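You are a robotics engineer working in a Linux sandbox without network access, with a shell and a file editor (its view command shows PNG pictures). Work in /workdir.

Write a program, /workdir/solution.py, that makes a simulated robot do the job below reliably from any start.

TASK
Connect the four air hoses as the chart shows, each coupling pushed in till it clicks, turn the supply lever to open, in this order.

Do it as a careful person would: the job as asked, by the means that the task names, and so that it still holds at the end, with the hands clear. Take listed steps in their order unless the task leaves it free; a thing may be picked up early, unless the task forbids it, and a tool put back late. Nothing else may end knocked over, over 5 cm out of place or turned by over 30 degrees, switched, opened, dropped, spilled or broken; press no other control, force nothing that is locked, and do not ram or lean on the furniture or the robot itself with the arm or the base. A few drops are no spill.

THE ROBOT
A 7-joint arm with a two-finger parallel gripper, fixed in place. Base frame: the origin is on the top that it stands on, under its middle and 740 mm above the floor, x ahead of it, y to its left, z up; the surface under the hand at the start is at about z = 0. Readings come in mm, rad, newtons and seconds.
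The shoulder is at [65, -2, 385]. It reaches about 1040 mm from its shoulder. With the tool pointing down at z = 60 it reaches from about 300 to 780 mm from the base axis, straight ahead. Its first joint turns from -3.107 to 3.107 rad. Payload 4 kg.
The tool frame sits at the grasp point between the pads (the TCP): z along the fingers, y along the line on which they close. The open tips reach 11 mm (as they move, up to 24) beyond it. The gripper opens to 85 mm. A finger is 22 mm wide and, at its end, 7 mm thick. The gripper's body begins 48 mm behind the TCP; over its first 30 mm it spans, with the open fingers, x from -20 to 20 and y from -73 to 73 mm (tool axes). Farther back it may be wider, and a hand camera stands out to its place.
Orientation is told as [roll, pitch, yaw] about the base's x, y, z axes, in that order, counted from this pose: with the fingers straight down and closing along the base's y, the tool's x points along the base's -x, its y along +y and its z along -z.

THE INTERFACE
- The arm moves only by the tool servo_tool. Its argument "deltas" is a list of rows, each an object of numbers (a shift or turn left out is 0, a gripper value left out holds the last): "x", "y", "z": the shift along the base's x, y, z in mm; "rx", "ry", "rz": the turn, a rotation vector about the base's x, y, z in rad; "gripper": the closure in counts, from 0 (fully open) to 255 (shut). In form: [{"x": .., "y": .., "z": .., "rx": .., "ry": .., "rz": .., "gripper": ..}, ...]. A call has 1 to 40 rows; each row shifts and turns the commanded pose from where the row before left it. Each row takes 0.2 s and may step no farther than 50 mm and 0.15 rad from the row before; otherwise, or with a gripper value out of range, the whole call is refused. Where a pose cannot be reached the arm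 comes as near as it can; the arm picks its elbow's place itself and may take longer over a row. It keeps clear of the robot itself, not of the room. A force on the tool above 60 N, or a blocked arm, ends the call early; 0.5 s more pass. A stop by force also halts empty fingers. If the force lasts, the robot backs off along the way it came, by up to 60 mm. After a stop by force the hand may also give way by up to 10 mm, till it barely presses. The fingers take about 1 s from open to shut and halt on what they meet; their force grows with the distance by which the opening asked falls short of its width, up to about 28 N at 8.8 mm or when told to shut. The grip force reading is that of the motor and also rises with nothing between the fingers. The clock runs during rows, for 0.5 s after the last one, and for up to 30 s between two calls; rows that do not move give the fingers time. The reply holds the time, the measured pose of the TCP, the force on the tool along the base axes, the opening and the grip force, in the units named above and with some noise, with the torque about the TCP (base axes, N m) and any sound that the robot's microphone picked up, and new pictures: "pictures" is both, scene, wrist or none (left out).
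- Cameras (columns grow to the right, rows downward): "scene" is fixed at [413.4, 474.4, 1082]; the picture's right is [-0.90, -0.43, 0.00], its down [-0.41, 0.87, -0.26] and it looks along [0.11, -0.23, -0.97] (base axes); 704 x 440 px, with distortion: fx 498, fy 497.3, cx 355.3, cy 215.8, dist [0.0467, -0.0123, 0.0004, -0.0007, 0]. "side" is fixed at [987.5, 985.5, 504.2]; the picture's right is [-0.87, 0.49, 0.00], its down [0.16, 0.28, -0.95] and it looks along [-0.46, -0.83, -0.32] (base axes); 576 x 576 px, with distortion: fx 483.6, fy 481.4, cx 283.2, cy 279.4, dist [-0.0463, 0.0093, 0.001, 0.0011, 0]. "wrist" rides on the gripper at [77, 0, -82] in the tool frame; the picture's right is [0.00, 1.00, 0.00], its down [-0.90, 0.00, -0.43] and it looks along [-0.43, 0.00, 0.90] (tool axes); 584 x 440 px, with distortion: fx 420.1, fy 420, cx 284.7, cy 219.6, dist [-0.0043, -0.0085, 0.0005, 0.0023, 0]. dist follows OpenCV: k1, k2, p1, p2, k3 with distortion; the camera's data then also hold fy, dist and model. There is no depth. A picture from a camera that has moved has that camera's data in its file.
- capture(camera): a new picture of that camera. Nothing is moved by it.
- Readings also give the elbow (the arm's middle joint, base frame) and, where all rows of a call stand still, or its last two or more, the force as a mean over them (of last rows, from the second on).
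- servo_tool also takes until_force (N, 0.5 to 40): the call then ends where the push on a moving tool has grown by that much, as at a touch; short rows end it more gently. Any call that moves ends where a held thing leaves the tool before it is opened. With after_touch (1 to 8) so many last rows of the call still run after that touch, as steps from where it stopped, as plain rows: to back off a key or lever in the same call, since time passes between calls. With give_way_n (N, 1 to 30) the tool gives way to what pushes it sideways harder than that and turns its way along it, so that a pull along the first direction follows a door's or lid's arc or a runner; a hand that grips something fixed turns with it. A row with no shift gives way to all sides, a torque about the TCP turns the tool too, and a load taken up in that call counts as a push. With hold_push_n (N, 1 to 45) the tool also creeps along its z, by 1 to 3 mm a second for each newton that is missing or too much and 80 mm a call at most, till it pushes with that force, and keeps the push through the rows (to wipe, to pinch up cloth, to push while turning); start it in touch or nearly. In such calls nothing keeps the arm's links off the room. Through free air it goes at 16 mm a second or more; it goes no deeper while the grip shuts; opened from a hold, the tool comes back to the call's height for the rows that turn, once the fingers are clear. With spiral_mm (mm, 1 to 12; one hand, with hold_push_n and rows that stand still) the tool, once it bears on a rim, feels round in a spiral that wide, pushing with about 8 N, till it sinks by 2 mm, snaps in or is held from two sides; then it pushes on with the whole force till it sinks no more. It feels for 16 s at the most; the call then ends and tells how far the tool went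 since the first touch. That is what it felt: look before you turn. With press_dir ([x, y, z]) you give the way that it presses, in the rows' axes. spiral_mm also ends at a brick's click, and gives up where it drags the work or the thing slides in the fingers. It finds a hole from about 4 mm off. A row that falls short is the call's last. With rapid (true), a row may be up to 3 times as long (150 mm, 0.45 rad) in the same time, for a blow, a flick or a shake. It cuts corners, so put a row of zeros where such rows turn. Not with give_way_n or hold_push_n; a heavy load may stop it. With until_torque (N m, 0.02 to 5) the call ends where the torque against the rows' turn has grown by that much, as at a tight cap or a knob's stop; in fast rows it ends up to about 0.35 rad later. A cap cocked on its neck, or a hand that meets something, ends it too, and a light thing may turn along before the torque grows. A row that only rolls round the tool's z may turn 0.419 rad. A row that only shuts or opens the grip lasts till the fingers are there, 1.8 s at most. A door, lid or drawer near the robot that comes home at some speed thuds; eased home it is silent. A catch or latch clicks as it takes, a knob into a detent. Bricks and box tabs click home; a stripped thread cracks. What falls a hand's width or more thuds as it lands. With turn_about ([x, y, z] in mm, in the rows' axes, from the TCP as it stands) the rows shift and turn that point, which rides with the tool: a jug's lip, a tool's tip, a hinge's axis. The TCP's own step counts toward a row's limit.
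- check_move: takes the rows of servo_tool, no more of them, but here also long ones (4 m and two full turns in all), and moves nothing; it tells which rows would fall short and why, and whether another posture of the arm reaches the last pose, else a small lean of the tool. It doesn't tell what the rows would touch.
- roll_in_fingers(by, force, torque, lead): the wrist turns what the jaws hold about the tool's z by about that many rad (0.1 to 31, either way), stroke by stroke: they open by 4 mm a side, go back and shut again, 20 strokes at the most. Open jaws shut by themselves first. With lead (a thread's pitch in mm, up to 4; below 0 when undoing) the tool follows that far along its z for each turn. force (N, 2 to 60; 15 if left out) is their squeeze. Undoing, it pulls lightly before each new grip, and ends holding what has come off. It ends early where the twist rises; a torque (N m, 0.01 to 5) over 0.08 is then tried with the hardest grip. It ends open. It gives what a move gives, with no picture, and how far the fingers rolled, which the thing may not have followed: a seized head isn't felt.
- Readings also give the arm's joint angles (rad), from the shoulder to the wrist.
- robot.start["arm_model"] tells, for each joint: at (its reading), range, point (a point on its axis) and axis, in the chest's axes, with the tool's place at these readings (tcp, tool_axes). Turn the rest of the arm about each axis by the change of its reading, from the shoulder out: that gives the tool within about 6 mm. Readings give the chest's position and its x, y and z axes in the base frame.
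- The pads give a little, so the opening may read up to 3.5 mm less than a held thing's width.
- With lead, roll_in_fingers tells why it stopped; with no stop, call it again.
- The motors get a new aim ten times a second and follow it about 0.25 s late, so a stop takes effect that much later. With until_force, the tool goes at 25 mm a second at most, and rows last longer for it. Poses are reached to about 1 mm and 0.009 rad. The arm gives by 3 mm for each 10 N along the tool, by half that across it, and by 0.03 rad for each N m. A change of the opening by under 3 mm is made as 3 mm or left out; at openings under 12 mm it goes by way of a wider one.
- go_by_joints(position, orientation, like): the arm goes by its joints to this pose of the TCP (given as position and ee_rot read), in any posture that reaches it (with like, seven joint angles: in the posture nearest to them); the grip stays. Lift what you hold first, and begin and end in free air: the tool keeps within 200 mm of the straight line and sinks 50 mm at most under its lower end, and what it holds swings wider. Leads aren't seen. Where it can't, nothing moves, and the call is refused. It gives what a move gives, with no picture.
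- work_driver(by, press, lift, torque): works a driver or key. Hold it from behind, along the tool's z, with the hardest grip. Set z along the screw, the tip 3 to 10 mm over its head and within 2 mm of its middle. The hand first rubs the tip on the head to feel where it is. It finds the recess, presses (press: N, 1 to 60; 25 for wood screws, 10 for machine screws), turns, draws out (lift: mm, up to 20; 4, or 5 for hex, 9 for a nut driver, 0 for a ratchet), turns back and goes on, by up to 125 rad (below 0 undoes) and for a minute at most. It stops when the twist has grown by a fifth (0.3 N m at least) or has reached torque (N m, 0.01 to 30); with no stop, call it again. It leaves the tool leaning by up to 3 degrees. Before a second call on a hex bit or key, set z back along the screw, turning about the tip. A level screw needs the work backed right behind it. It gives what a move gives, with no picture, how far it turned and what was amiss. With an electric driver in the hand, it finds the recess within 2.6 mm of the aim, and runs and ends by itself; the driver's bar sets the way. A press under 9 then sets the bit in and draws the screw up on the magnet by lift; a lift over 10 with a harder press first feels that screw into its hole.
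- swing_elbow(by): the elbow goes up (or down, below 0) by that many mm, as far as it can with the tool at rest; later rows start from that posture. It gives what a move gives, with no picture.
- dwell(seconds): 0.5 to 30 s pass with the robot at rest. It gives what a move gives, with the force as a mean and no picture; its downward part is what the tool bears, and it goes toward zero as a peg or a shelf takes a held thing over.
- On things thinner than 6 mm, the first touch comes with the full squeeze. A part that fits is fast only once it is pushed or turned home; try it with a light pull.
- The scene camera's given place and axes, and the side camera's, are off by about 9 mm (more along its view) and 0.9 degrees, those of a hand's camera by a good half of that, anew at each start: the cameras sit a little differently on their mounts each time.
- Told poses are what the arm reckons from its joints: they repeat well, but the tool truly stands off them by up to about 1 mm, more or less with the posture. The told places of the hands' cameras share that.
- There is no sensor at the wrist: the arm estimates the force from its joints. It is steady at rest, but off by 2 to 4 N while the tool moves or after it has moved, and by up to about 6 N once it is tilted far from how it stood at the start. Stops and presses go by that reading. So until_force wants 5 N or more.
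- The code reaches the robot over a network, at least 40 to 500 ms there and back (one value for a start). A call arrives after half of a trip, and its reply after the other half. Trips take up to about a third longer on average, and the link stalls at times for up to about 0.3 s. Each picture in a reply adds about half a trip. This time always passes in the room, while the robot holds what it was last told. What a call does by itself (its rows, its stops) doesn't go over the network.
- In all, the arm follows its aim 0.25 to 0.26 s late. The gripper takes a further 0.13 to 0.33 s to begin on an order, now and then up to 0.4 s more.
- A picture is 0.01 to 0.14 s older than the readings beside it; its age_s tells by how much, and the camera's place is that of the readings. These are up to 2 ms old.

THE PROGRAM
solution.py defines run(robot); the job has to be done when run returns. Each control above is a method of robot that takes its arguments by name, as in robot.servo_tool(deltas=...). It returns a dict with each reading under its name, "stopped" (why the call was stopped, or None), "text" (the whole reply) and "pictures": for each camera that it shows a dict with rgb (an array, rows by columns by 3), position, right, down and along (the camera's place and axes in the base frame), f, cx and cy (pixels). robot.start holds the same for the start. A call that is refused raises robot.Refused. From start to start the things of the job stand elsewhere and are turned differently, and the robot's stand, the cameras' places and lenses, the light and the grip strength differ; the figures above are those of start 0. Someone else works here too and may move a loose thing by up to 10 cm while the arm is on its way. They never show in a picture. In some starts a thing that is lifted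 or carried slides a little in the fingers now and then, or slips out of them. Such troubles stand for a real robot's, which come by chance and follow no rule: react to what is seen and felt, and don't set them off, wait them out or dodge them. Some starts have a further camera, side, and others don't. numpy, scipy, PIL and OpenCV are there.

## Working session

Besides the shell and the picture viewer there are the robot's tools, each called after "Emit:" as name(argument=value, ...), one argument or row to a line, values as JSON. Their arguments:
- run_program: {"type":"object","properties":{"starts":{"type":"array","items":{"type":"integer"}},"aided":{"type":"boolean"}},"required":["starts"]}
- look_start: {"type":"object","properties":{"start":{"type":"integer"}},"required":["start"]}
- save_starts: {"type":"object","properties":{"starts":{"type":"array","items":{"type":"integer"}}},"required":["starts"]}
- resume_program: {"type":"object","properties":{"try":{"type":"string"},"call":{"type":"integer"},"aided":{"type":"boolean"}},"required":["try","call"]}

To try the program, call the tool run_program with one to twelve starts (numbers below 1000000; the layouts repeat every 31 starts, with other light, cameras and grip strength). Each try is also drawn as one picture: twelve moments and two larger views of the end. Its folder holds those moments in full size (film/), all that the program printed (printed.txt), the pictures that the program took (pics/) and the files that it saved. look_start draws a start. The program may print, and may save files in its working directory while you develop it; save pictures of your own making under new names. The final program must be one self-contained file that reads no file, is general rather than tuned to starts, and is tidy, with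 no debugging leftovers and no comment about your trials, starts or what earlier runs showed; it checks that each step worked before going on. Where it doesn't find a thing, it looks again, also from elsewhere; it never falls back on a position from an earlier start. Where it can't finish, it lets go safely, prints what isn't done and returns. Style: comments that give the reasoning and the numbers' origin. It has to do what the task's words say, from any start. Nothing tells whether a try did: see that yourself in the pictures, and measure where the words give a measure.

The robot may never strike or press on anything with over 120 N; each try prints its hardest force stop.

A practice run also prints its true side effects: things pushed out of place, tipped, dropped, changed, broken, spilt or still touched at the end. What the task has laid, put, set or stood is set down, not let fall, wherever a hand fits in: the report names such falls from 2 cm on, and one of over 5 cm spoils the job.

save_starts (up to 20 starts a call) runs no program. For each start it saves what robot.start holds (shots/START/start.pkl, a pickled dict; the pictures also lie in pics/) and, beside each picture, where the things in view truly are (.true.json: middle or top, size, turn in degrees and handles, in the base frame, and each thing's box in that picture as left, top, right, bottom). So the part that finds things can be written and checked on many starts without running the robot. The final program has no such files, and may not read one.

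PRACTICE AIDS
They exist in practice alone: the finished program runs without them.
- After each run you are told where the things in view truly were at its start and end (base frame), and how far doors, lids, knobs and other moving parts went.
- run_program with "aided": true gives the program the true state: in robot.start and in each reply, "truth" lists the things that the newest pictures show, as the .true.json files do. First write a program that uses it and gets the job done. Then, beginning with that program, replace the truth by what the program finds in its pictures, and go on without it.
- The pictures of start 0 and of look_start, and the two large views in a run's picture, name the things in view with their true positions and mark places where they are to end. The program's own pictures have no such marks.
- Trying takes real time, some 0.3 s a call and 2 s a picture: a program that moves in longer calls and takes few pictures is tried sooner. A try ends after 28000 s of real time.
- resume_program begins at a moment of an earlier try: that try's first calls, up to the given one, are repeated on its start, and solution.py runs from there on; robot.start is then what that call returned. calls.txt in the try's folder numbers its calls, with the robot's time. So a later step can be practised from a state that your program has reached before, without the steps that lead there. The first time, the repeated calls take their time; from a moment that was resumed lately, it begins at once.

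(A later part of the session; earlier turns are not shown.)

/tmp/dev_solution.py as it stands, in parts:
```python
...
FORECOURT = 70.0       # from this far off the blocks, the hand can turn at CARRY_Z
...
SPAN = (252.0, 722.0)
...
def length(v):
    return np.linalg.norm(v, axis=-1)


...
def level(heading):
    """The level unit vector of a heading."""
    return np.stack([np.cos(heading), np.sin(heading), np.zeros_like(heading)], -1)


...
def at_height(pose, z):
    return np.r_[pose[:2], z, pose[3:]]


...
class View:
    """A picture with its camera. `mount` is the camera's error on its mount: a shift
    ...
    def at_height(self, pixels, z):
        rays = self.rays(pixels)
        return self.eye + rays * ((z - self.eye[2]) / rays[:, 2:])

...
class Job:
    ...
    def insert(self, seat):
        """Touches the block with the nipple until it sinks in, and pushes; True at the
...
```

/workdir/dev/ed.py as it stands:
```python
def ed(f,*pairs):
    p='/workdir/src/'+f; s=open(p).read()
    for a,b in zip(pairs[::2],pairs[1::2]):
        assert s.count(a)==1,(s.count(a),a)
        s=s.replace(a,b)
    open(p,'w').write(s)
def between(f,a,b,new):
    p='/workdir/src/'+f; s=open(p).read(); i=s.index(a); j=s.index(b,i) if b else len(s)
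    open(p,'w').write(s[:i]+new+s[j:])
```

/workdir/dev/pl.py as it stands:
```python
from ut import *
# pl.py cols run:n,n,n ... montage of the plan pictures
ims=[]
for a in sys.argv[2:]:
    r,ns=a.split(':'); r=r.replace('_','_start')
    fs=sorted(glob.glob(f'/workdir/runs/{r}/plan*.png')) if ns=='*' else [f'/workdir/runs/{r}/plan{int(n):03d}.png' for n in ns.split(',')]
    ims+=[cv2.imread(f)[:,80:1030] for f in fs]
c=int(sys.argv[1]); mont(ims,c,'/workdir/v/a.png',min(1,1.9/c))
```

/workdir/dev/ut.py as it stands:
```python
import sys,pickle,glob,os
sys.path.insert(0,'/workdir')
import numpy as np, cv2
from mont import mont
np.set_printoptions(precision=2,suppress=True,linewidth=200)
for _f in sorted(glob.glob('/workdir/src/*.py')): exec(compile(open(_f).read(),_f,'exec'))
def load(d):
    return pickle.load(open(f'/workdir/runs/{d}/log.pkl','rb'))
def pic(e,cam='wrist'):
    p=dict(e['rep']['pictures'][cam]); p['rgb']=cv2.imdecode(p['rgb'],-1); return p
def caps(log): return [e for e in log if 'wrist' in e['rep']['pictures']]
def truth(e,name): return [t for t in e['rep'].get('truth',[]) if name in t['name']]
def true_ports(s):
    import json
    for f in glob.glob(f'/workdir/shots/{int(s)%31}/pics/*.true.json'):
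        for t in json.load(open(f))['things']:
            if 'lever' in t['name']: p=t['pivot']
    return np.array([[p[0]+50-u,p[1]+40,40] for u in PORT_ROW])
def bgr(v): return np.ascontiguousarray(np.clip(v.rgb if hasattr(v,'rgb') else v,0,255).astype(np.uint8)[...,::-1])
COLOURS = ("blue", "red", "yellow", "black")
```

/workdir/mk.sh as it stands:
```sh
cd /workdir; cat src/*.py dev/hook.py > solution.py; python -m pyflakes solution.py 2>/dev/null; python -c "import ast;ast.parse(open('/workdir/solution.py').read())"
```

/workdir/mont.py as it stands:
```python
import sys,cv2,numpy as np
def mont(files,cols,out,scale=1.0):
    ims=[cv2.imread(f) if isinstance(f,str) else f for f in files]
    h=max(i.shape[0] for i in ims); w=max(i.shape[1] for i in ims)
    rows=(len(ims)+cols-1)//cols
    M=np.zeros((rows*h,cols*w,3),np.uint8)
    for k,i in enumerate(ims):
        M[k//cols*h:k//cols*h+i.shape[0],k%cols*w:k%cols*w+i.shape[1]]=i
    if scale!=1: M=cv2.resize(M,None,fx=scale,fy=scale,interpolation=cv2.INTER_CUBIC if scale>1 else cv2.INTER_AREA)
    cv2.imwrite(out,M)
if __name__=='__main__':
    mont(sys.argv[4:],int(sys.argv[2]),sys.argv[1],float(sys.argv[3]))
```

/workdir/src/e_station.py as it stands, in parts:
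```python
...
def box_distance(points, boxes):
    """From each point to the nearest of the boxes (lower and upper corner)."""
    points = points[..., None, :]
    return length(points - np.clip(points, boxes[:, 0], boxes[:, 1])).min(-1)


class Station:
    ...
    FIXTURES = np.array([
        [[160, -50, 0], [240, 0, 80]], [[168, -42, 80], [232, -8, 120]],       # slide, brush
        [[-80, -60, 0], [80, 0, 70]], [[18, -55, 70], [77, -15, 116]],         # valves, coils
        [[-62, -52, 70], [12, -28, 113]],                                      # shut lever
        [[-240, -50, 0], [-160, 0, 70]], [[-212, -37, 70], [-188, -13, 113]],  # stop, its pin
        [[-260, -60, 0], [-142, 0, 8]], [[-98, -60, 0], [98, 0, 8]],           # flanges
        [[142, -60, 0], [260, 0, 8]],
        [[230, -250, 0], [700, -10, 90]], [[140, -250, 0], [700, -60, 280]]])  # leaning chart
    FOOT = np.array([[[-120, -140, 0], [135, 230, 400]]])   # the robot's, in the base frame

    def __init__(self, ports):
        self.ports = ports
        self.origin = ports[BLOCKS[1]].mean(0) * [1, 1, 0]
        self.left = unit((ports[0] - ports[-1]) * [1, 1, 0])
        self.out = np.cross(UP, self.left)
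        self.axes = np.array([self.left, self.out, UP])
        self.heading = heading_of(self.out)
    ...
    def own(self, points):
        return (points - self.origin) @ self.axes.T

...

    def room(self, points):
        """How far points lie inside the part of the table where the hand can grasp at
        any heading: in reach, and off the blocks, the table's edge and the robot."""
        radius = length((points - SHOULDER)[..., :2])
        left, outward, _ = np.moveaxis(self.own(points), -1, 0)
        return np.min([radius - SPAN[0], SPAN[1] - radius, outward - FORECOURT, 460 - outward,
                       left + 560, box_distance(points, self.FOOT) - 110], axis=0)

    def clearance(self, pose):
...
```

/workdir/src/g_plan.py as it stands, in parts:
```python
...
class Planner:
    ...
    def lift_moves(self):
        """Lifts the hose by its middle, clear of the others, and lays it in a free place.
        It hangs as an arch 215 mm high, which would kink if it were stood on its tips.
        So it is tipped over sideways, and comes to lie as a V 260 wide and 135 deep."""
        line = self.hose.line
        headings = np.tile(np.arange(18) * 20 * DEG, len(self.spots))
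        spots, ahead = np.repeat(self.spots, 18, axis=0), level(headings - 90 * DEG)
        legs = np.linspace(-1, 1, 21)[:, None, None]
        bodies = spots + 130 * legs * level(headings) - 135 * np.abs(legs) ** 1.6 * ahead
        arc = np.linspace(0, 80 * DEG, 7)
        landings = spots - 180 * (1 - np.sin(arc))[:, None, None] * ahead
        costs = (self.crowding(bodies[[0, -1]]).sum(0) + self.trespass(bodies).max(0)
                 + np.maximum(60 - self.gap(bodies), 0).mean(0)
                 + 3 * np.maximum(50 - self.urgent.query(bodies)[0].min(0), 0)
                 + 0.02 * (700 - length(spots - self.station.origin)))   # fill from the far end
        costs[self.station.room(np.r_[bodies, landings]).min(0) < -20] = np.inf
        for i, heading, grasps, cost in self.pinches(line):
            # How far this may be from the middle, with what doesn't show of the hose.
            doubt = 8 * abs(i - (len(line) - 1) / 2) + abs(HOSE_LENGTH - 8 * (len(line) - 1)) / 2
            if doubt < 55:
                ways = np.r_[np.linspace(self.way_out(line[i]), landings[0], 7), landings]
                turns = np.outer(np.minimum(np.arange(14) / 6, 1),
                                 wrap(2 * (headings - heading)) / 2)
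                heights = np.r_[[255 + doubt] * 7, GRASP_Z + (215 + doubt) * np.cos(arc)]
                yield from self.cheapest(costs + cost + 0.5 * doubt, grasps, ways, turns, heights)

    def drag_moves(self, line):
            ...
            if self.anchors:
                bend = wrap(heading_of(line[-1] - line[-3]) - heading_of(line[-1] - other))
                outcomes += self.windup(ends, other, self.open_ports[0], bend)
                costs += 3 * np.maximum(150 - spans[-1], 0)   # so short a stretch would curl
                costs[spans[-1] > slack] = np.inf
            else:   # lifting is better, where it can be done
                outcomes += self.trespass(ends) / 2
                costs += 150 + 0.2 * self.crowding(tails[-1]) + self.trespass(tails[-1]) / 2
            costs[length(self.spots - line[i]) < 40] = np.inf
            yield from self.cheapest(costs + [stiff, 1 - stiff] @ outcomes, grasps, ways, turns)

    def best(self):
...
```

View /workdir/v/a.png

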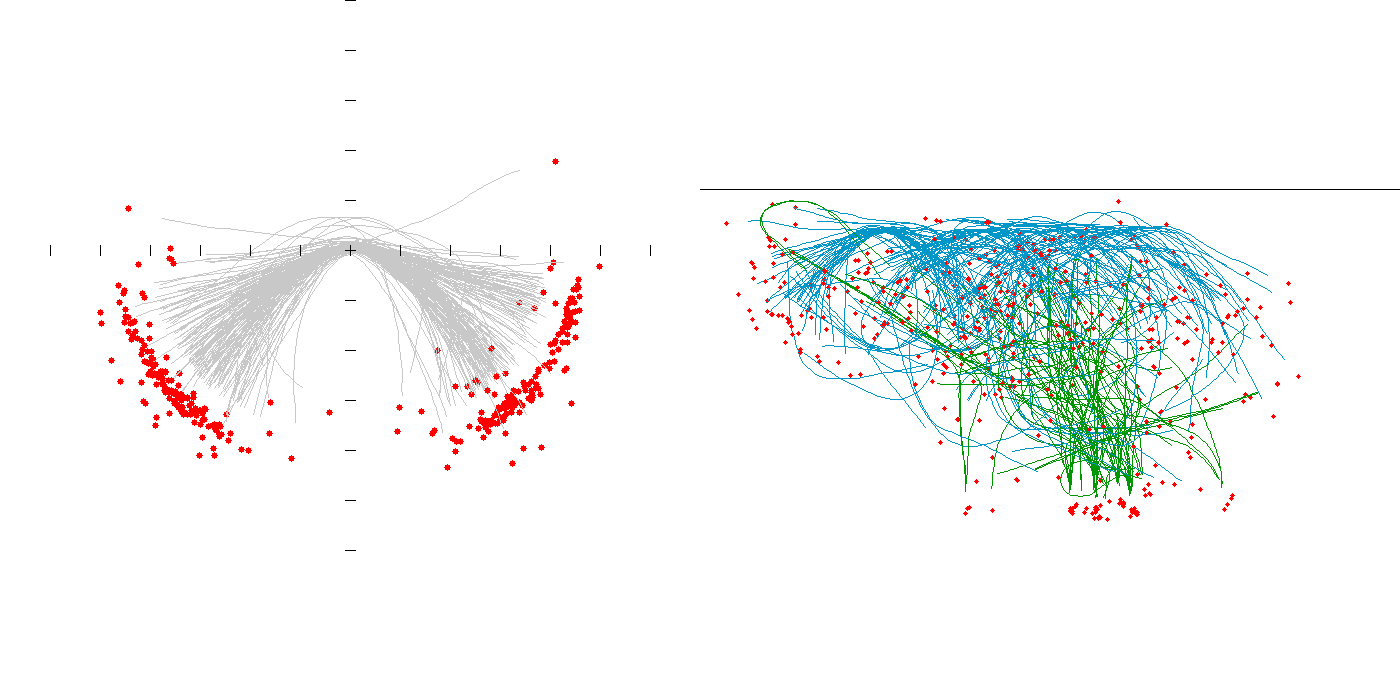

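```bash
cd /workdir/dev; cat > t33.py <<'E'
from t6 import *
import json
d='/workdir/runs/032_start2006/pics/'
j=json.load(open(d+'120_wrist.json')); j['rgb']=cv2.imread(d+'120_wrist.png')[...,::-1]
v=View(j,np.zeros(6)); print(v.at_height([[200,392],[300,392],[400,392],[170,10],[182,380]],0))
E
python t33.py; cat > e11.py <<'E'
from ed import *
ed('e_station.py','''    def room(self, points):
        """How far points lie inside the part of the table where the hand can grasp at
        any heading: in reach, and off the blocks, the table's edge and the robot."""
''','''    def to_edge(self, points):
        """How far points lie inside the table's edges."""
        left, outward, _ = np.moveaxis(self.own(points), -1, 0)
        return np.minimum(self.TABLE_ENDS - np.abs(left), self.TABLE_FRONT - outward)

    def room(self, points):
        """How far points lie inside the part of the table where the hand can grasp at any
        heading: in reach, in the survey, and off the blocks, the edge and the robot."""
''','''        return np.min([radius - SPAN[0], SPAN[1] - radius, outward - FORECOURT, 460 - outward,
                       left + 560, box_distance(points, self.FOOT) - 110], axis=0)
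''','''        return np.min([radius - SPAN[0], SPAN[1] - radius, left + 560, outward - FORECOURT,
                       self.to_edge(points) - 58, box_distance(points, self.FOOT) - 110], axis=0)
''','''    FOOT = np.array(''','''    TABLE_ENDS, TABLE_FRONT = 700.0, 518.0   # the blocks are screwed to the table
    FOOT = np.array(''')
ed('g_plan.py','''        costs[self.station.room(np.r_[bodies, landings]).min(0) < -20] = np.inf
''','''        costs[self.station.room(np.r_[bodies, landings]).min(0) < -20] = np.inf
        # The V may also splay until it is straight, its tips 245 mm from the hand. One
        # coupling over the edge is heavy enough to draw the whole hose off the table.
        tips = spots + 245 * level(np.linspace(headings, headings + np.pi, 13))
        costs[self.station.to_edge(tips).min(0) < 20] = np.inf
''','''            costs[length(self.spots - line[i]) < 40] = np.inf
''','''            costs[length(self.spots - line[i]) < 40] = np.inf
            costs[self.station.to_edge(nipples[0]) < 40] = np.inf
''')
E
python e11.py; grep -n "nipples" ../src/g_plan.py
```

```text
[[-246.99  458.64    0.  ]
 [-246.73  342.1     0.  ]
 [-246.63  226.04    0.  ]
 [ 170.19  474.54    0.  ]
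 [-231.88  479.01    0.  ]]
244:            nipples = ends + 35 * level(heading_of(ends - self.spots))
245:            outcomes = 2 * self.crowding(ends) + 2 * np.maximum(25 - self.gap(nipples), 0)
258:            costs[self.station.to_edge(nipples[0]) < 40] = np.inf
```

```bash
cd /workdir/dev; python - <<'E'
from ed import *
ed('g_plan.py','''            costs[self.station.to_edge(nipples[0]) < 40] = np.inf
''','''            if stiff:   # the end must not ride over the table's edge
                costs[self.station.to_edge(nipples[0]) < 40] = np.inf
''')
E
python t12.py 3 028_28:69,138 030_1012:44,66 030_1020:42,68 029_1008:66 031_1023:69,92
```

```text
028_start28 69 0.9 [('B', '', 1, 0, None, 1507), ('R', '', 1, 1, None, 614), ('Y', '', 1, 1, None, 617), ('K', '', 1, 1, None, 621)]
028_start28 138 0.9 [('B', 'Y', 1, 0, None, 2419), ('R', '', 1, 0, None, 1521), ('Y', '', 1, 0, None, 1518), ('K', '', 0, 1, None, 321)]
030_start1012 44 0.9 [('B', 'K', 1, 1, None, 1508), ('R', '', 1, 0, None, 1507), ('Y', 'K', 1, 1, None, 1508), ('K', 'Y', 1, 1, None, 1678)]
030_start1012 66 0.9 [('B', '', 1, 0, None, 1508), ('R', '', 1, 0, None, 1510), ('Y', 'K', 1, 1, None, 1518), ('K', 'Y', 1, 1, None, 1625)]
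030_start1020 42 0.9 [('B', '', 1, 1, None, 607), ('R', '', 1, 1, None, 607), ('Y', '', 1, 1, None, 607), ('K', '', 1, 1, None, 692)]
030_start1020 68 0.9 [('B', '', 1, 0, None, 1507), ('R', '', 1, 1, None, 612), ('Y', '', 1, 1, None, 617), ('K', '', 1, 1, None, 621)]
029_start1008 66 0.8 [('B', '', 1, 0, None, 1507), ('R', '', 1, 0, None, 1509), ('Y', '', 1, 1, None, 960), ('K', '', 1, 1, None, 646)]
031_start1023 69 1.0 [('B', '', 1, 0, None, 1505), ('R', '', 1, 0, None, 1508), ('Y', '', 1, 1, None, 615), ('K', '', 1, 1, None, 615)]
031_start1023 92 1.0 [('B', '', 1, 0, None, 1505), ('R', '', 1, 0, None, 1509), ('Y', '', 1, 0, None, 1515), ('K', '', 0, 1, None, 317)]
```

View /workdir/v/a.png

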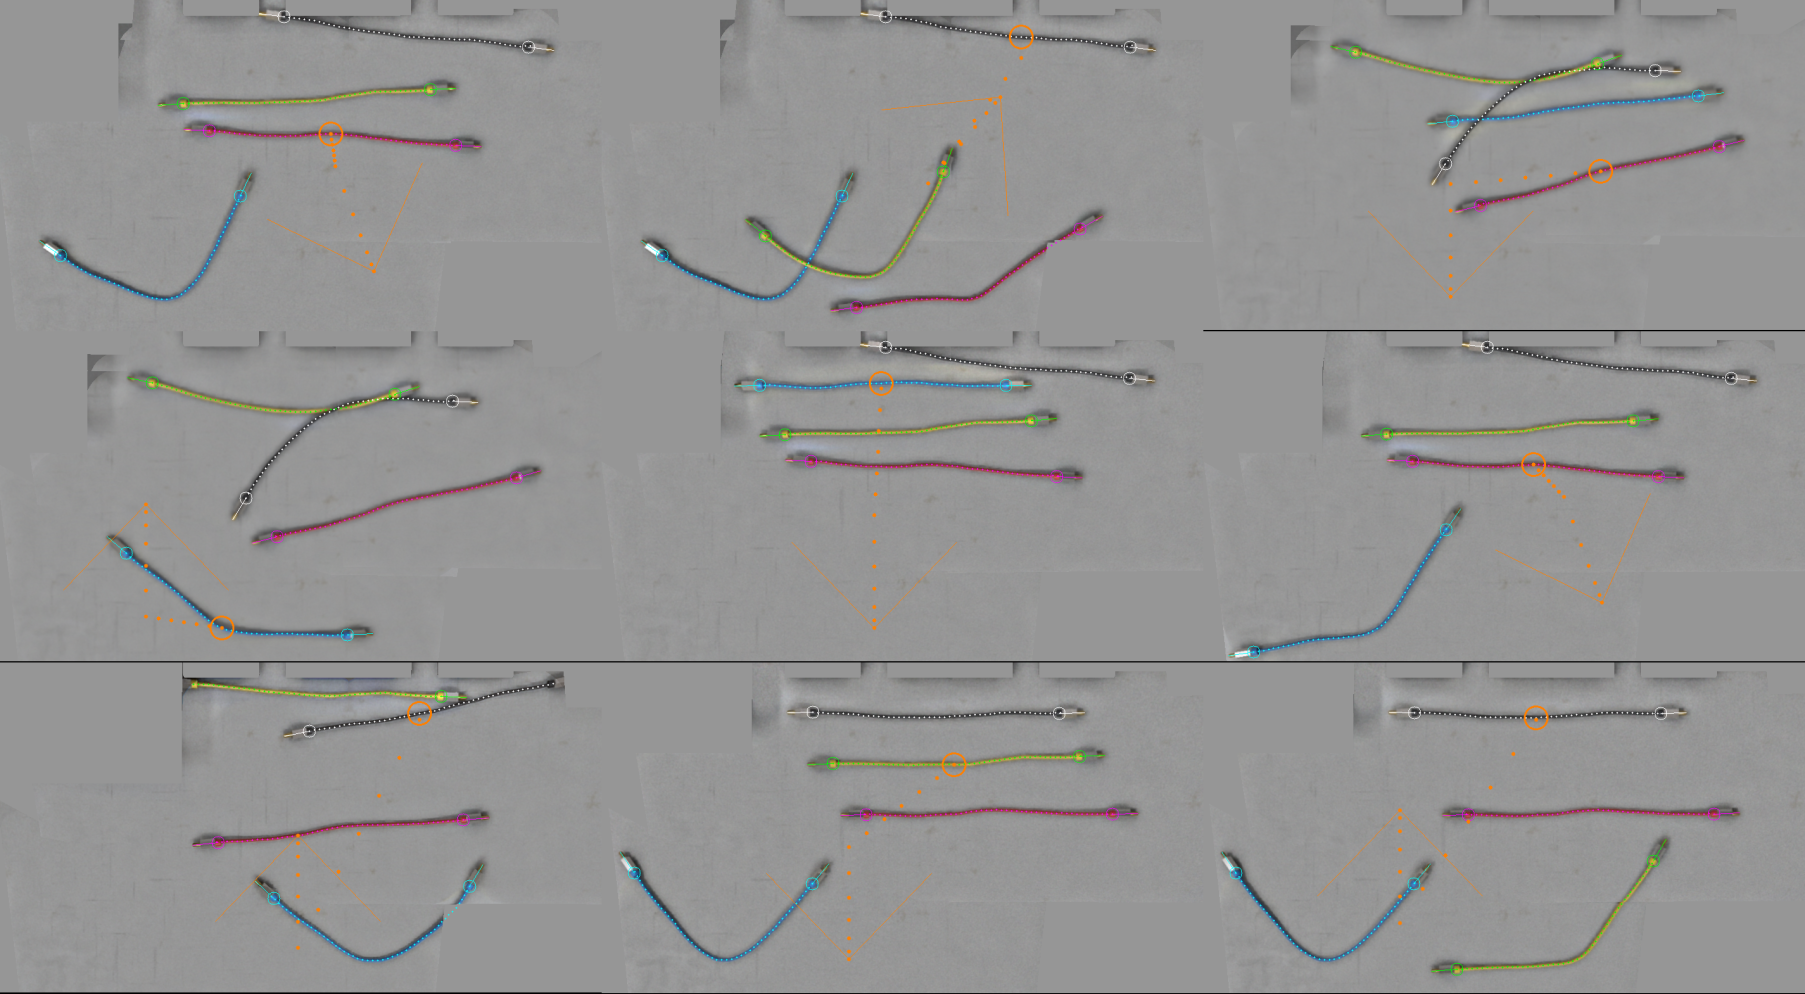

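```bash
cd /workdir; sh mk.sh; tail -3 solution.py | cut -c1-100
```

```text
        r=_R.capture(camera='wrist'); p=job.arm.pose
        a=(*a,[tool_axes(p).T@(np.array(t['centre'])-p[:3]) for t in r.get('truth',[]) if 'coupling'
    with open('notes.txt','a') as f: print(_R.n,job.arm.reply['time_s'],*[round(float(x),2) if isins
```

Emit:
run_program(
  starts=[2006,2012,2013,2014,2015,2016,2017,2018,2019,2020,2021,2022],
)

```text
start 2006: the program ran to its end; ended at 782 s after 493 calls; force stops 0; side effects: none; picture: runs/034_start2006/film.png
truly, at the start (base frame, mm): blue air hose middle [544.0, 43.0, 5.0]; blue hose coupling middle [750.0, 93.0, 7.0], turned -81.0 degrees; blue hose coupling middle [335.0, 5.0, 7.0], turned -85.0 degrees; black air hose middle [494.0, 53.0, 3.0]; black hose coupling middle [701.0, 13.0, 7.0], turned -99.0 degrees; black hose coupling middle [284.0, 62.0, 7.0], turned -84.0 degrees; red air hose middle [344.0, 203.0, 3.0]; red hose coupling middle [549.0, 262.0, 7.0], turned -75.0 degrees; red hose coupling middle [139.0, 149.0, 7.0], turned -75.0 degrees; yellow air hose middle [359.0, 90.0, 3.0]; yellow hose coupling middle [571.0, 100.0, 7.0], turned -91.0 degrees; yellow hose coupling middle [148.0, 68.0, 7.0], turned -86.0 degrees; supply lever middle [421.0, -80.0, 108.0], turned to 0.0 degrees (shut 0.0, open 90.0)
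truly, at the end (base frame, mm): blue air hose middle [566.0, 79.0, 24.0]; blue hose coupling middle [630.0, -30.0, 40.0], turned -179.0 degrees; blue hose coupling middle [507.0, -31.0, 40.0], turned 180.0 degrees; black air hose middle [549.0, 65.0, 21.0]; black hose coupling middle [670.0, -31.0, 40.0], turned -179.0 degrees; black hose coupling middle [431.0, -31.0, 40.0], turned 0.0 degrees; red air hose middle [370.0, 69.0, 25.0]; red hose coupling middle [270.0, -30.0, 40.0], turned -1.0 degrees; red hose coupling middle [469.0, -31.0, 40.0], turned -179.0 degrees; yellow air hose middle [309.0, 77.0, 23.0]; yellow hose coupling middle [393.0, -30.0, 40.0], turned 179.0 degrees; yellow hose coupling middle [230.0, -30.0, 40.0], turned -1.0 degrees; supply lever middle [400.0, -59.0, 108.0], turned to 90.0 degrees (shut 0.0, open 90.0); piping chart middle [813.0, -187.0, 133.0], turned -172.0 degrees
truly, parts that move: supply lever turns from 0 (shut) to 90 (open) degrees: 0 at the start, 0 to 90 on the way, 90 at the end
All four hoses are connected as the chart shows, and the supply is open.
real 869 cpu 33

start 2012: the program ran to its end; ended at 1441 s after 733 calls; force stops 0; side effects: none; picture: runs/034_start2012/film.png
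truly, at the start (base frame, mm): blue air hose middle [395.0, 122.0, 3.0]; blue hose coupling middle [607.0, 124.0, 7.0], turned -90.0 degrees; blue hose coupling middle [182.0, 124.0, 7.0], turned -90.0 degrees; black air hose middle [590.0, 91.0, 3.0]; black hose coupling middle [801.0, 116.0, 7.0], turned -83.0 degrees; black hose coupling middle [380.0, 62.0, 7.0], turned -83.0 degrees; red air hose middle [475.0, 255.0, 3.0]; red hose coupling middle [687.0, 269.0, 7.0], turned -87.0 degrees; red hose coupling middle [263.0, 244.0, 7.0], turned -87.0 degrees; yellow air hose middle [434.0, 193.0, 3.0]; yellow hose coupling middle [646.0, 179.0, 7.0], turned -93.0 degrees; yellow hose coupling middle [222.0, 203.0, 7.0], turned -93.0 degrees; supply lever middle [471.0, 20.0, 108.0], turned to 0.0 degrees (shut 0.0, open 90.0)
truly, at the end (base frame, mm): blue air hose middle [622.0, 176.0, 23.0]; blue hose coupling middle [557.0, 70.0, 40.0], turned 0.0 degrees; blue hose coupling middle [680.0, 69.0, 40.0], turned -179.0 degrees; black air hose middle [594.0, 164.0, 33.0]; black hose coupling middle [720.0, 69.0, 40.0], turned -180.0 degrees; black hose coupling middle [481.0, 69.0, 40.0], turned -179.0 degrees; red air hose middle [421.0, 172.0, 25.0]; red hose coupling middle [519.0, 69.0, 40.0], turned 1.0 degrees; red hose coupling middle [320.0, 70.0, 40.0], turned -179.0 degrees; yellow air hose middle [358.0, 176.0, 21.0]; yellow hose coupling middle [443.0, 69.0, 40.0], turned -180.0 degrees; yellow hose coupling middle [280.0, 70.0, 40.0], turned 1.0 degrees; supply lever middle [450.0, 41.0, 108.0], turned to 90.0 degrees (shut 0.0, open 90.0)
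truly, parts that move: supply lever turns from 0 (shut) to 90 (open) degrees: 0 at the start, 0 to 90 on the way, 90 at the end
All four hoses are connected as the chart shows, and the supply is open.
real 2006 cpu 59

start 2013: the program ran to its end; ended at 743 s after 484 calls; force stops 0; side effects: none; picture: runs/034_start2013/film.png
truly, at the start (base frame, mm): blue air hose middle [380.0, 272.0, 3.0]; blue hose coupling middle [590.0, 249.0, 7.0], turned -92.0 degrees; blue hose coupling middle [171.0, 309.0, 7.0], turned -97.0 degrees; black air hose middle [361.0, 89.0, 4.0]; black hose coupling middle [569.0, 122.0, 7.0], turned -78.0 degrees; black hose coupling middle [150.0, 60.0, 7.0], turned -80.0 degrees; red air hose middle [417.0, 271.0, 6.0]; red hose coupling middle [627.0, 260.0, 7.0], turned -103.0 degrees; red hose coupling middle [214.0, 225.0, 7.0], turned 117.0 degrees; yellow air hose middle [466.0, 105.0, 3.0]; yellow hose coupling middle [678.0, 106.0, 7.0], turned -84.0 degrees; yellow hose coupling middle [254.0, 102.0, 7.0], turned -89.0 degrees; supply lever middle [421.0, 20.0, 108.0], turned to 0.0 degrees (shut 0.0, open 90.0)
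truly, at the end (base frame, mm): blue air hose middle [578.0, 172.0, 23.0]; blue hose coupling middle [507.0, 69.0, 40.0], turned 1.0 degrees; blue hose coupling middle [630.0, 69.0, 40.0], turned 180.0 degrees; black air hose middle [551.0, 167.0, 33.0]; black hose coupling middle [670.0, 69.0, 40.0], turned -179.0 degrees; black hose coupling middle [431.0, 69.0, 40.0], turned 0.0 degrees; red air hose middle [371.0, 173.0, 29.0]; red hose coupling middle [469.0, 70.0, 40.0], turned 3.0 degrees; red hose coupling middle [270.0, 69.0, 40.0], turned -180.0 degrees; yellow air hose middle [309.0, 176.0, 21.0]; yellow hose coupling middle [393.0, 69.0, 40.0], turned -179.0 degrees; yellow hose coupling middle [230.0, 70.0, 40.0], turned 1.0 degrees; supply lever middle [400.0, 41.0, 108.0], turned to 90.0 degrees (shut 0.0, open 90.0)
truly, parts that move: supply lever turns from 0 (shut) to 90 (open) degrees: 0 at the start, 0 to 90 on the way, 90 at the end
All four hoses are connected as the chart shows, and the supply is open.
real 878 cpu 24

start 2014: the program ran to its end; ended at 698 s after 492 calls; force stops 0; side effects: none; picture: runs/034_start2014/film.png
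truly, at the start (base frame, mm): blue air hose middle [461.0, 313.0, 3.0]; blue hose coupling middle [671.0, 283.0, 7.0], turned -98.0 degrees; blue hose coupling middle [251.0, 349.0, 7.0], turned -98.0 degrees; black air hose middle [657.0, 153.0, 5.0]; black hose coupling middle [869.0, 144.0, 7.0], turned -89.0 degrees; black hose coupling middle [445.0, 170.0, 7.0], turned -96.0 degrees; red air hose middle [549.0, 349.0, 4.0]; red hose coupling middle [760.0, 379.0, 7.0], turned -84.0 degrees; red hose coupling middle [341.0, 308.0, 7.0], turned -79.0 degrees; yellow air hose middle [642.0, 182.0, 3.0]; yellow hose coupling middle [849.0, 221.0, 7.0], turned -87.0 degrees; yellow hose coupling middle [438.0, 126.0, 7.0], turned -80.0 degrees; supply lever middle [521.0, 70.0, 108.0], turned to 0.0 degrees (shut 0.0, open 90.0)
truly, at the end (base frame, mm): blue air hose middle [670.0, 229.0, 24.0]; blue hose coupling middle [730.0, 120.0, 40.0], turned 2.0 degrees; blue hose coupling middle [607.0, 120.0, 40.0], turned -178.0 degrees; black air hose middle [651.0, 213.0, 24.0]; black hose coupling middle [531.0, 120.0, 40.0], turned -180.0 degrees; black hose coupling middle [770.0, 120.0, 40.0], turned -179.0 degrees; red air hose middle [471.0, 221.0, 29.0]; red hose coupling middle [370.0, 120.0, 40.0], turned 1.0 degrees; red hose coupling middle [569.0, 120.0, 40.0], turned -179.0 degrees; yellow air hose middle [414.0, 224.0, 23.0]; yellow hose coupling middle [493.0, 120.0, 40.0], turned 1.0 degrees; yellow hose coupling middle [330.0, 120.0, 40.0], turned -179.0 degrees; supply lever middle [500.0, 91.0, 108.0], turned to 90.0 degrees (shut 0.0, open 90.0)
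truly, parts that move: supply lever turns from 0 (shut) to 90 (open) degrees: 0 at the start, 0 to 90 on the way, 90 at the end
All four hoses are connected as the chart shows, and the supply is open.
real 909 cpu 27

start 2015: the program ran to its end; ended at 651 s after 404 calls; force stops 0; side effects: none; picture: runs/034_start2015/film.png
truly, at the start (base frame, mm): blue air hose middle [549.0, 205.0, 3.0]; blue hose coupling middle [761.0, 194.0, 7.0], turned -93.0 degrees; blue hose coupling middle [337.0, 220.0, 7.0], turned -93.0 degrees; black air hose middle [428.0, 171.0, 3.0]; black hose coupling middle [640.0, 169.0, 7.0], turned -90.0 degrees; black hose coupling middle [215.0, 168.0, 7.0], turned -90.0 degrees; red air hose middle [511.0, 327.0, 3.0]; red hose coupling middle [724.0, 328.0, 7.0], turned -90.0 degrees; red hose coupling middle [299.0, 330.0, 7.0], turned -90.0 degrees; yellow air hose middle [459.0, 245.0, 3.0]; yellow hose coupling middle [672.0, 237.0, 7.0], turned -92.0 degrees; yellow hose coupling middle [247.0, 250.0, 7.0], turned -92.0 degrees; supply lever middle [421.0, 70.0, 108.0], turned to 0.0 degrees (shut 0.0, open 90.0)
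truly, at the end (base frame, mm): blue air hose middle [573.0, 226.0, 24.0]; blue hose coupling middle [507.0, 119.0, 40.0], turned 1.0 degrees; blue hose coupling middle [630.0, 119.0, 40.0], turned -179.0 degrees; black air hose middle [550.0, 212.0, 23.0]; black hose coupling middle [670.0, 119.0, 40.0], turned 0.0 degrees; black hose coupling middle [431.0, 120.0, 40.0], turned -1.0 degrees; red air hose middle [369.0, 221.0, 22.0]; red hose coupling middle [469.0, 119.0, 40.0], turned 180.0 degrees; red hose coupling middle [270.0, 119.0, 40.0], turned 0.0 degrees; yellow air hose middle [310.0, 226.0, 22.0]; yellow hose coupling middle [393.0, 120.0, 40.0], turned 179.0 degrees; yellow hose coupling middle [230.0, 119.0, 40.0], turned 0.0 degrees; supply lever middle [400.0, 91.0, 108.0], turned to 90.0 degrees (shut 0.0, open 90.0); piping chart middle [827.0, -14.0, 133.0], turned -165.0 degrees
truly, parts that move: supply lever turns from 0 (shut) to 90 (open) degrees: 0 at the start, 0 to 90 on the way, 90 at the end
All four hoses are connected as the chart shows, and the supply is open.
real 761 cpu 22

start 2016: the program ran to its end; ended at 676 s after 417 calls; force stops 0; side effects: none; picture: runs/034_start2016/film.png
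truly, at the start (base frame, mm): blue air hose middle [647.0, 168.0, 3.0]; blue hose coupling middle [858.0, 195.0, 7.0], turned -87.0 degrees; blue hose coupling middle [436.0, 143.0, 7.0], turned -87.0 degrees; black air hose middle [582.0, 160.0, 5.0]; black hose coupling middle [792.0, 133.0, 7.0], turned -101.0 degrees; black hose coupling middle [370.0, 166.0, 7.0], turned -89.0 degrees; red air hose middle [514.0, 350.0, 3.0]; red hose coupling middle [726.0, 372.0, 7.0], turned -85.0 degrees; red hose coupling middle [303.0, 332.0, 7.0], turned -85.0 degrees; yellow air hose middle [491.0, 277.0, 3.0]; yellow hose coupling middle [703.0, 267.0, 7.0], turned -92.0 degrees; yellow hose coupling middle [278.0, 284.0, 7.0], turned -92.0 degrees; supply lever middle [521.0, 70.0, 108.0], turned to 0.0 degrees (shut 0.0, open 90.0)
truly, at the end (base frame, mm): blue air hose middle [666.0, 228.0, 20.0]; blue hose coupling middle [730.0, 120.0, 40.0], turned -179.0 degrees; blue hose coupling middle [607.0, 120.0, 40.0], turned 1.0 degrees; black air hose middle [651.0, 215.0, 27.0]; black hose coupling middle [531.0, 120.0, 40.0], turned 180.0 degrees; black hose coupling middle [770.0, 120.0, 40.0], turned 179.0 degrees; red air hose middle [469.0, 221.0, 24.0]; red hose coupling middle [569.0, 120.0, 40.0], turned 179.0 degrees; red hose coupling middle [370.0, 120.0, 40.0], turned 0.0 degrees; yellow air hose middle [412.0, 224.0, 24.0]; yellow hose coupling middle [330.0, 120.0, 40.0], turned -180.0 degrees; yellow hose coupling middle [493.0, 120.0, 40.0], turned -1.0 degrees; supply lever middle [500.0, 91.0, 108.0], turned to 90.0 degrees (shut 0.0, open 90.0)
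truly, parts that move: supply lever turns from 0 (shut) to 90 (open) degrees: 0 at the start, 0 to 90 on the way, 90 at the end
All four hoses are connected as the chart shows, and the supply is open.
real 818 cpu 26

start 2017: the program ran to its end; ended at 749 s after 474 calls; force stops 0; side effects: none; picture: runs/034_start2017/film.png
truly, at the start (base frame, mm): blue air hose middle [515.0, 108.0, 3.0]; blue hose coupling middle [724.0, 77.0, 7.0], turned -93.0 degrees; blue hose coupling middle [307.0, 153.0, 7.0], turned -101.0 degrees; black air hose middle [375.0, 19.0, 3.0]; black hose coupling middle [586.0, -4.0, 7.0], turned -96.0 degrees; black hose coupling middle [163.0, 38.0, 7.0], turned -96.0 degrees; red air hose middle [511.0, 201.0, 3.0]; red hose coupling middle [723.0, 194.0, 7.0], turned -92.0 degrees; red hose coupling middle [298.0, 212.0, 7.0], turned -92.0 degrees; yellow air hose middle [404.0, 91.0, 5.0]; yellow hose coupling middle [608.0, 136.0, 7.0], turned -70.0 degrees; yellow hose coupling middle [193.0, 94.0, 7.0], turned -98.0 degrees; supply lever middle [421.0, -80.0, 108.0], turned to 0.0 degrees (shut 0.0, open 90.0)
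truly, at the end (base frame, mm): blue air hose middle [565.0, 79.0, 24.0]; blue hose coupling middle [630.0, -30.0, 40.0], turned 3.0 degrees; blue hose coupling middle [507.0, -31.0, 40.0], turned 180.0 degrees; black air hose middle [553.0, 63.0, 23.0]; black hose coupling middle [670.0, -31.0, 40.0], turned 1.0 degrees; black hose coupling middle [431.0, -31.0, 40.0], turned -180.0 degrees; red air hose middle [368.0, 71.0, 23.0]; red hose coupling middle [469.0, -31.0, 40.0], turned 180.0 degrees; red hose coupling middle [270.0, -31.0, 40.0], turned 0.0 degrees; yellow air hose middle [309.0, 76.0, 23.0]; yellow hose coupling middle [393.0, -31.0, 40.0], turned 180.0 degrees; yellow hose coupling middle [230.0, -30.0, 40.0], turned 0.0 degrees; supply lever middle [400.0, -59.0, 108.0], turned to 90.0 degrees (shut 0.0, open 90.0); piping chart middle [817.0, -215.0, 133.0], turned 178.0 degrees
truly, parts that move: supply lever turns from 0 (shut) to 90 (open) degrees: 0 at the start, 0 to 90 on the way, 90 at the end
All four hoses are connected as the chart shows, and the supply is open.
real 856 cpu 31

start 2018: the program ran to its end; ended at 655 s after 391 calls; force stops 0; side effects: none; picture: runs/034_start2018/film.png
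truly, at the start (base frame, mm): blue air hose middle [644.0, 171.0, 3.0]; blue hose coupling middle [856.0, 166.0, 7.0], turned -92.0 degrees; blue hose coupling middle [431.0, 179.0, 7.0], turned -92.0 degrees; black air hose middle [661.0, 89.0, 3.0]; black hose coupling middle [870.0, 126.0, 7.0], turned -79.0 degrees; black hose coupling middle [452.0, 49.0, 7.0], turned -79.0 degrees; red air hose middle [623.0, 243.0, 3.0]; red hose coupling middle [835.0, 241.0, 7.0], turned -91.0 degrees; red hose coupling middle [410.0, 249.0, 7.0], turned -91.0 degrees; yellow air hose middle [498.0, 118.0, 3.0]; yellow hose coupling middle [711.0, 112.0, 7.0], turned -91.0 degrees; yellow hose coupling middle [286.0, 121.0, 7.0], turned -91.0 degrees; supply lever middle [571.0, -30.0, 108.0], turned to 0.0 degrees (shut 0.0, open 90.0)
truly, at the end (base frame, mm): blue air hose middle [723.0, 125.0, 23.0]; blue hose coupling middle [657.0, 19.0, 40.0], turned 1.0 degrees; blue hose coupling middle [780.0, 19.0, 40.0], turned -178.0 degrees; black air hose middle [699.0, 115.0, 21.0]; black hose coupling middle [820.0, 19.0, 40.0], turned 180.0 degrees; black hose coupling middle [581.0, 19.0, 40.0], turned 0.0 degrees; red air hose middle [518.0, 122.0, 25.0]; red hose coupling middle [619.0, 19.0, 40.0], turned 180.0 degrees; red hose coupling middle [420.0, 20.0, 40.0], turned -2.0 degrees; yellow air hose middle [464.0, 124.0, 23.0]; yellow hose coupling middle [543.0, 19.0, 40.0], turned 0.0 degrees; yellow hose coupling middle [380.0, 19.0, 40.0], turned -180.0 degrees; supply lever middle [550.0, -9.0, 108.0], turned to 90.0 degrees (shut 0.0, open 90.0); piping chart middle [974.0, -150.0, 133.0], turned -174.0 degrees
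truly, parts that move: supply lever turns from 0 (shut) to 90 (open) degrees: 0 at the start, 0 to 90 on the way, 90 at the end
All four hoses are connected as the chart shows, and the supply is open.
real 765 cpu 20

start 2019: the program ran to its end; ended at 639 s after 402 calls; force stops 0; side effects: none; picture: runs/034_start2019/film.png
truly, at the start (base frame, mm): blue air hose middle [608.0, 137.0, 4.0]; blue hose coupling middle [819.0, 163.0, 7.0], turned -83.0 degrees; blue hose coupling middle [397.0, 111.0, 7.0], turned -85.0 degrees; black air hose middle [455.0, 117.0, 3.0]; black hose coupling middle [667.0, 106.0, 7.0], turned -92.0 degrees; black hose coupling middle [242.0, 123.0, 7.0], turned -92.0 degrees; red air hose middle [553.0, 271.0, 3.0]; red hose coupling middle [765.0, 250.0, 7.0], turned -96.0 degrees; red hose coupling middle [342.0, 296.0, 7.0], turned -96.0 degrees; yellow air hose middle [402.0, 205.0, 3.0]; yellow hose coupling middle [612.0, 172.0, 7.0], turned -98.0 degrees; yellow hose coupling middle [192.0, 234.0, 7.0], turned -98.0 degrees; supply lever middle [471.0, 20.0, 108.0], turned to 0.0 degrees (shut 0.0, open 90.0)
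truly, at the end (base frame, mm): blue air hose middle [622.0, 176.0, 25.0]; blue hose coupling middle [557.0, 69.0, 40.0], turned 0.0 degrees; blue hose coupling middle [680.0, 69.0, 40.0], turned 180.0 degrees; black air hose middle [599.0, 166.0, 23.0]; black hose coupling middle [720.0, 69.0, 40.0], turned -179.0 degrees; black hose coupling middle [481.0, 70.0, 40.0], turned -1.0 degrees; red air hose middle [418.0, 172.0, 26.0]; red hose coupling middle [519.0, 69.0, 40.0], turned 179.0 degrees; red hose coupling middle [320.0, 69.0, 40.0], turned 0.0 degrees; yellow air hose middle [364.0, 176.0, 24.0]; yellow hose coupling middle [280.0, 69.0, 40.0], turned 0.0 degrees; yellow hose coupling middle [443.0, 69.0, 40.0], turned -180.0 degrees; supply lever middle [450.0, 41.0, 108.0], turned to 90.0 degrees (shut 0.0, open 90.0)
truly, parts that move: supply lever turns from 0 (shut) to 90 (open) degrees: 0 at the start, 0 to 90 on the way, 90 at the end
All four hoses are connected as the chart shows, and the supply is open.
real 758 cpu 21

start 2020: the program ran to its end; ended at 647 s after 431 calls; force stops 0; side effects: none; picture: runs/034_start2020/film.png
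truly, at the start (base frame, mm): blue air hose middle [468.0, 285.0, 3.0]; blue hose coupling middle [680.0, 291.0, 7.0], turned -89.0 degrees; blue hose coupling middle [255.0, 282.0, 7.0], turned -89.0 degrees; black air hose middle [393.0, 172.0, 3.0]; black hose coupling middle [603.0, 157.0, 7.0], turned -85.0 degrees; black hose coupling middle [182.0, 197.0, 7.0], turned -94.0 degrees; red air hose middle [592.0, 360.0, 3.0]; red hose coupling middle [804.0, 378.0, 7.0], turned -86.0 degrees; red hose coupling middle [380.0, 346.0, 7.0], turned -86.0 degrees; yellow air hose middle [558.0, 195.0, 4.0]; yellow hose coupling middle [769.0, 210.0, 7.0], turned -91.0 degrees; yellow hose coupling middle [355.0, 140.0, 7.0], turned -73.0 degrees; supply lever middle [471.0, 70.0, 108.0], turned to 0.0 degrees (shut 0.0, open 90.0)
truly, at the end (base frame, mm): blue air hose middle [623.0, 226.0, 24.0]; blue hose coupling middle [557.0, 119.0, 40.0], turned 1.0 degrees; blue hose coupling middle [680.0, 119.0, 40.0], turned 179.0 degrees; black air hose middle [604.0, 213.0, 22.0]; black hose coupling middle [720.0, 119.0, 40.0], turned 1.0 degrees; black hose coupling middle [481.0, 119.0, 40.0], turned 180.0 degrees; red air hose middle [419.0, 222.0, 26.0]; red hose coupling middle [519.0, 119.0, 40.0], turned -179.0 degrees; red hose coupling middle [320.0, 119.0, 40.0], turned 0.0 degrees; yellow air hose middle [360.0, 226.0, 21.0]; yellow hose coupling middle [443.0, 119.0, 40.0], turned -179.0 degrees; yellow hose coupling middle [280.0, 119.0, 40.0], turned 0.0 degrees; supply lever middle [450.0, 91.0, 108.0], turned to 90.0 degrees (shut 0.0, open 90.0)
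truly, parts that move: supply lever turns from 0 (shut) to 90 (open) degrees: 0 at the start, 0 to 90 on the way, 90 at the end
All four hoses are connected as the chart shows, and the supply is open.
real 758 cpu 30

start 2021: the program ran to its end; ended at 828 s after 524 calls; force stops 0; side effects: none; picture: runs/034_start2021/film.png
truly, at the start (base frame, mm): blue air hose middle [368.0, 150.0, 5.0]; blue hose coupling middle [579.0, 161.0, 7.0], turned -83.0 degrees; blue hose coupling middle [156.0, 164.0, 7.0], turned -96.0 degrees; black air hose middle [416.0, 25.0, 3.0]; black hose coupling middle [629.0, 18.0, 7.0], turned -91.0 degrees; black hose coupling middle [204.0, 28.0, 7.0], turned -91.0 degrees; red air hose middle [555.0, 121.0, 5.0]; red hose coupling middle [764.0, 88.0, 7.0], turned -96.0 degrees; red hose coupling middle [347.0, 164.0, 7.0], turned -99.0 degrees; yellow air hose middle [567.0, 106.0, 3.0]; yellow hose coupling middle [773.0, 158.0, 7.0], turned -75.0 degrees; yellow hose coupling middle [359.0, 64.0, 7.0], turned -83.0 degrees; supply lever middle [471.0, -80.0, 108.0], turned to 0.0 degrees (shut 0.0, open 90.0)
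truly, at the end (base frame, mm): blue air hose middle [624.0, 78.0, 22.0]; blue hose coupling middle [680.0, -30.0, 40.0], turned -180.0 degrees; blue hose coupling middle [557.0, -31.0, 40.0], turned -180.0 degrees; black air hose middle [598.0, 65.0, 30.0]; black hose coupling middle [481.0, -30.0, 40.0], turned -179.0 degrees; black hose coupling middle [720.0, -31.0, 40.0], turned 0.0 degrees; red air hose middle [418.0, 72.0, 22.0]; red hose coupling middle [519.0, -31.0, 40.0], turned 179.0 degrees; red hose coupling middle [320.0, -30.0, 40.0], turned 180.0 degrees; yellow air hose middle [338.0, 15.0, 17.0]; yellow hose coupling middle [279.0, -30.0, 40.0], turned -179.0 degrees; yellow hose coupling middle [443.0, -31.0, 40.0], turned 1.0 degrees; supply lever middle [450.0, -59.0, 108.0], turned to 90.0 degrees (shut 0.0, open 90.0)
truly, parts that move: supply lever turns from 0 (shut) to 90 (open) degrees: 0 at the start, 0 to 90 on the way, 90 at the end
All four hoses are connected as the chart shows, and the supply is open.
real 955 cpu 33

start 2022: the program ran to its end; ended at 694 s after 471 calls; force stops 0; side effects: none; picture: runs/034_start2022/film.png
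truly, at the start (base frame, mm): blue air hose middle [368.0, 186.0, 3.0]; blue hose coupling middle [580.0, 194.0, 7.0], turned -88.0 degrees; blue hose coupling middle [155.0, 182.0, 7.0], turned -88.0 degrees; black air hose middle [432.0, 47.0, 3.0]; black hose coupling middle [644.0, 39.0, 7.0], turned -92.0 degrees; black hose coupling middle [219.0, 51.0, 7.0], turned -92.0 degrees; red air hose middle [461.0, 232.0, 3.0]; red hose coupling middle [671.0, 199.0, 7.0], turned -99.0 degrees; red hose coupling middle [251.0, 269.0, 7.0], turned -99.0 degrees; yellow air hose middle [368.0, 122.0, 3.0]; yellow hose coupling middle [581.0, 120.0, 7.0], turned -90.0 degrees; yellow hose coupling middle [156.0, 121.0, 7.0], turned -90.0 degrees; supply lever middle [421.0, -30.0, 108.0], turned to 0.0 degrees (shut 0.0, open 90.0)
truly, at the end (base frame, mm): blue air hose middle [569.0, 129.0, 25.0]; blue hose coupling middle [630.0, 19.0, 40.0], turned 1.0 degrees; blue hose coupling middle [507.0, 19.0, 40.0], turned -180.0 degrees; black air hose middle [549.0, 115.0, 23.0]; black hose coupling middle [431.0, 19.0, 40.0], turned -180.0 degrees; black hose coupling middle [670.0, 19.0, 40.0], turned -1.0 degrees; red air hose middle [371.0, 123.0, 26.0]; red hose coupling middle [469.0, 19.0, 40.0], turned 0.0 degrees; red hose coupling middle [270.0, 20.0, 40.0], turned -179.0 degrees; yellow air hose middle [309.0, 126.0, 21.0]; yellow hose coupling middle [393.0, 19.0, 40.0], turned -180.0 degrees; yellow hose coupling middle [230.0, 20.0, 40.0], turned -1.0 degrees; supply lever middle [400.0, -9.0, 108.0], turned to 90.0 degrees (shut 0.0, open 90.0); piping chart middle [835.0, -125.0, 133.0], turned -168.0 degrees
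truly, parts that move: supply lever turns from 0 (shut) to 90 (open) degrees: 0 at the start, 0 to 90 on the way, 90 at the end
All four hoses are connected as the chart shows, and the supply is open.
real 819 cpu 35
```

```bash
cd /workdir; python dev/sm.py 034 | cut -c1-420; ls runs/034_start2012/plan*; cd dev; python pl.py 4 '034_2012:*'; cp ../v/a.png ../v/b.png; python - <<'E'
import cv2
im=cv2.imread('/workdir/runs/034_start2021/film.png'); 
import glob
f=sorted(glob.glob('/workdir/runs/034_start2021/film/*'))[-1]
a=cv2.imread(f); p=sorted(glob.glob('/workdir/runs/034_start2021/pics/*wrist.png'))
import sys; sys.path.insert(0,'/workdir')
from mont import mont
mont([a,p[-3],p[-4]],3,'/workdir/v/a.png',0.85)
E
```

```text
2006 | 43:Y~ 68:B~ 92:B~ 119:K4 161:K~ 187:K0 224:R~ 251:R3 286:R6 !carry <the held thing left t@297> 311:R6 350:B1 385:B2 417:Y7 448:Y5
2012 | 43:B~ 69:R~ 93:Y~ 117:K~ !conf 129:K~ !conf 139:K~ !conf 151:K~ !conf 161:Y~ 183:R~ 205:Y~ 228:Y5 260:Y7 293:B~ 314:R~ 340:B~ 363:R~ 388:R~ 410:R3 438:R6 !miss 477:B~ 500:B~ 521:B~ 543:B2 578:B1 614:K~ <the force on the tool@623> 635:K~ 657:K4 686:K0
2013 | 44:R~ 72:B~ 93:K~ 123:Y~ 145:Y5 175:Y7 !miss !miss !sway !sway !sway !sway !jam 229:B2 263:B1 304:K0 !miss 337:K~ 359:K4 394:R6 !miss 426:R3 !miss
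2014 | 41:R~ 64:B~ 85:K~ 108:Y~ 129:Y7 !miss !miss !miss !miss !miss 188:Y5 !miss 228:K4 263:K0 300:B2 333:B~ 353:B1 !miss !miss !miss !miss 409:R6 !miss 441:R3
2015 | 42:B~ 67:Y~ 91:K~ 114:K0 150:K4 !miss 188:R6 218:R3 253:Y7 283:Y5 315:B2 344:B1 !miss
2016 | 41:Y~ 65:K~ 92:B1 128:B2 162:K4 !sway 198:K0 238:R6 272:R3 306:Y7 334:Y5 !miss !miss !miss !miss !miss !miss
2017 | 44:Y~ 70:B~ 94:K~ 128:K0 164:K4 200:R6 231:R3 267:B1 302:B~ 324:B2 !conf 341:B~ 363:B2 396:Y7 428:Y5
2018 | 42:B~ 63:Y~ 84:K4 115:K~ 137:K0 169:Y7 201:Y5 235:R6 266:R3 300:B2 !miss 341:B1
2019 | 41:B~ 65:Y~ 89:K~ 112:K4 142:K0 174:Y7 205:Y5 !miss 246:R6 !miss 283:R3 317:B2 351:B1
2020 | 48:B~ 74:Y~ 101:K~ 130:K0 169:K4 205:Y7 240:Y5 274:R6 311:R3 347:B2 378:B1
2021 | 41:K~ 67:B~ 88:B~ 112:R~ 138:Y5 175:Y~ 194:Y~ 218:R3 251:Y7 290:R6 !miss 328:B2 372:B1 422:K4 471:K0
2022 | 43:B~ 68:R~ 94:Y~ 122:K~ 152:K4 189:K0 !miss !miss 240:Y5 274:Y7 310:R6 !miss 345:R3 382:B2 417:B1 !miss
runs/034_start2012/plan043.png
runs/034_start2012/plan069.png
runs/034_start2012/plan093.png
runs/034_start2012/plan117.png
runs/034_start2012/plan129.png
runs/034_start2012/plan139.png
runs/034_start2012/plan151.png
runs/034_start2012/plan161.png
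runs/034_start2012/plan183.png
runs/034_start2012/plan205.png
runs/034_start2012/plan228.png
runs/034_start2012/plan260.png
runs/034_start2012/plan293.png
runs/034_start2012/plan314.png
runs/034_start2012/plan340.png
runs/034_start2012/plan363.png
runs/034_start2012/plan388.png
runs/034_start2012/plan410.png
runs/034_start2012/plan438.png
runs/034_start2012/plan477.png
runs/034_start2012/plan500.png
runs/034_start2012/plan521.png
runs/034_start2012/plan543.png
runs/034_start2012/plan578.png
runs/034_start2012/plan614.png
runs/034_start2012/plan635.png
runs/034_start2012/plan657.png
runs/034_start2012/plan686.png
```

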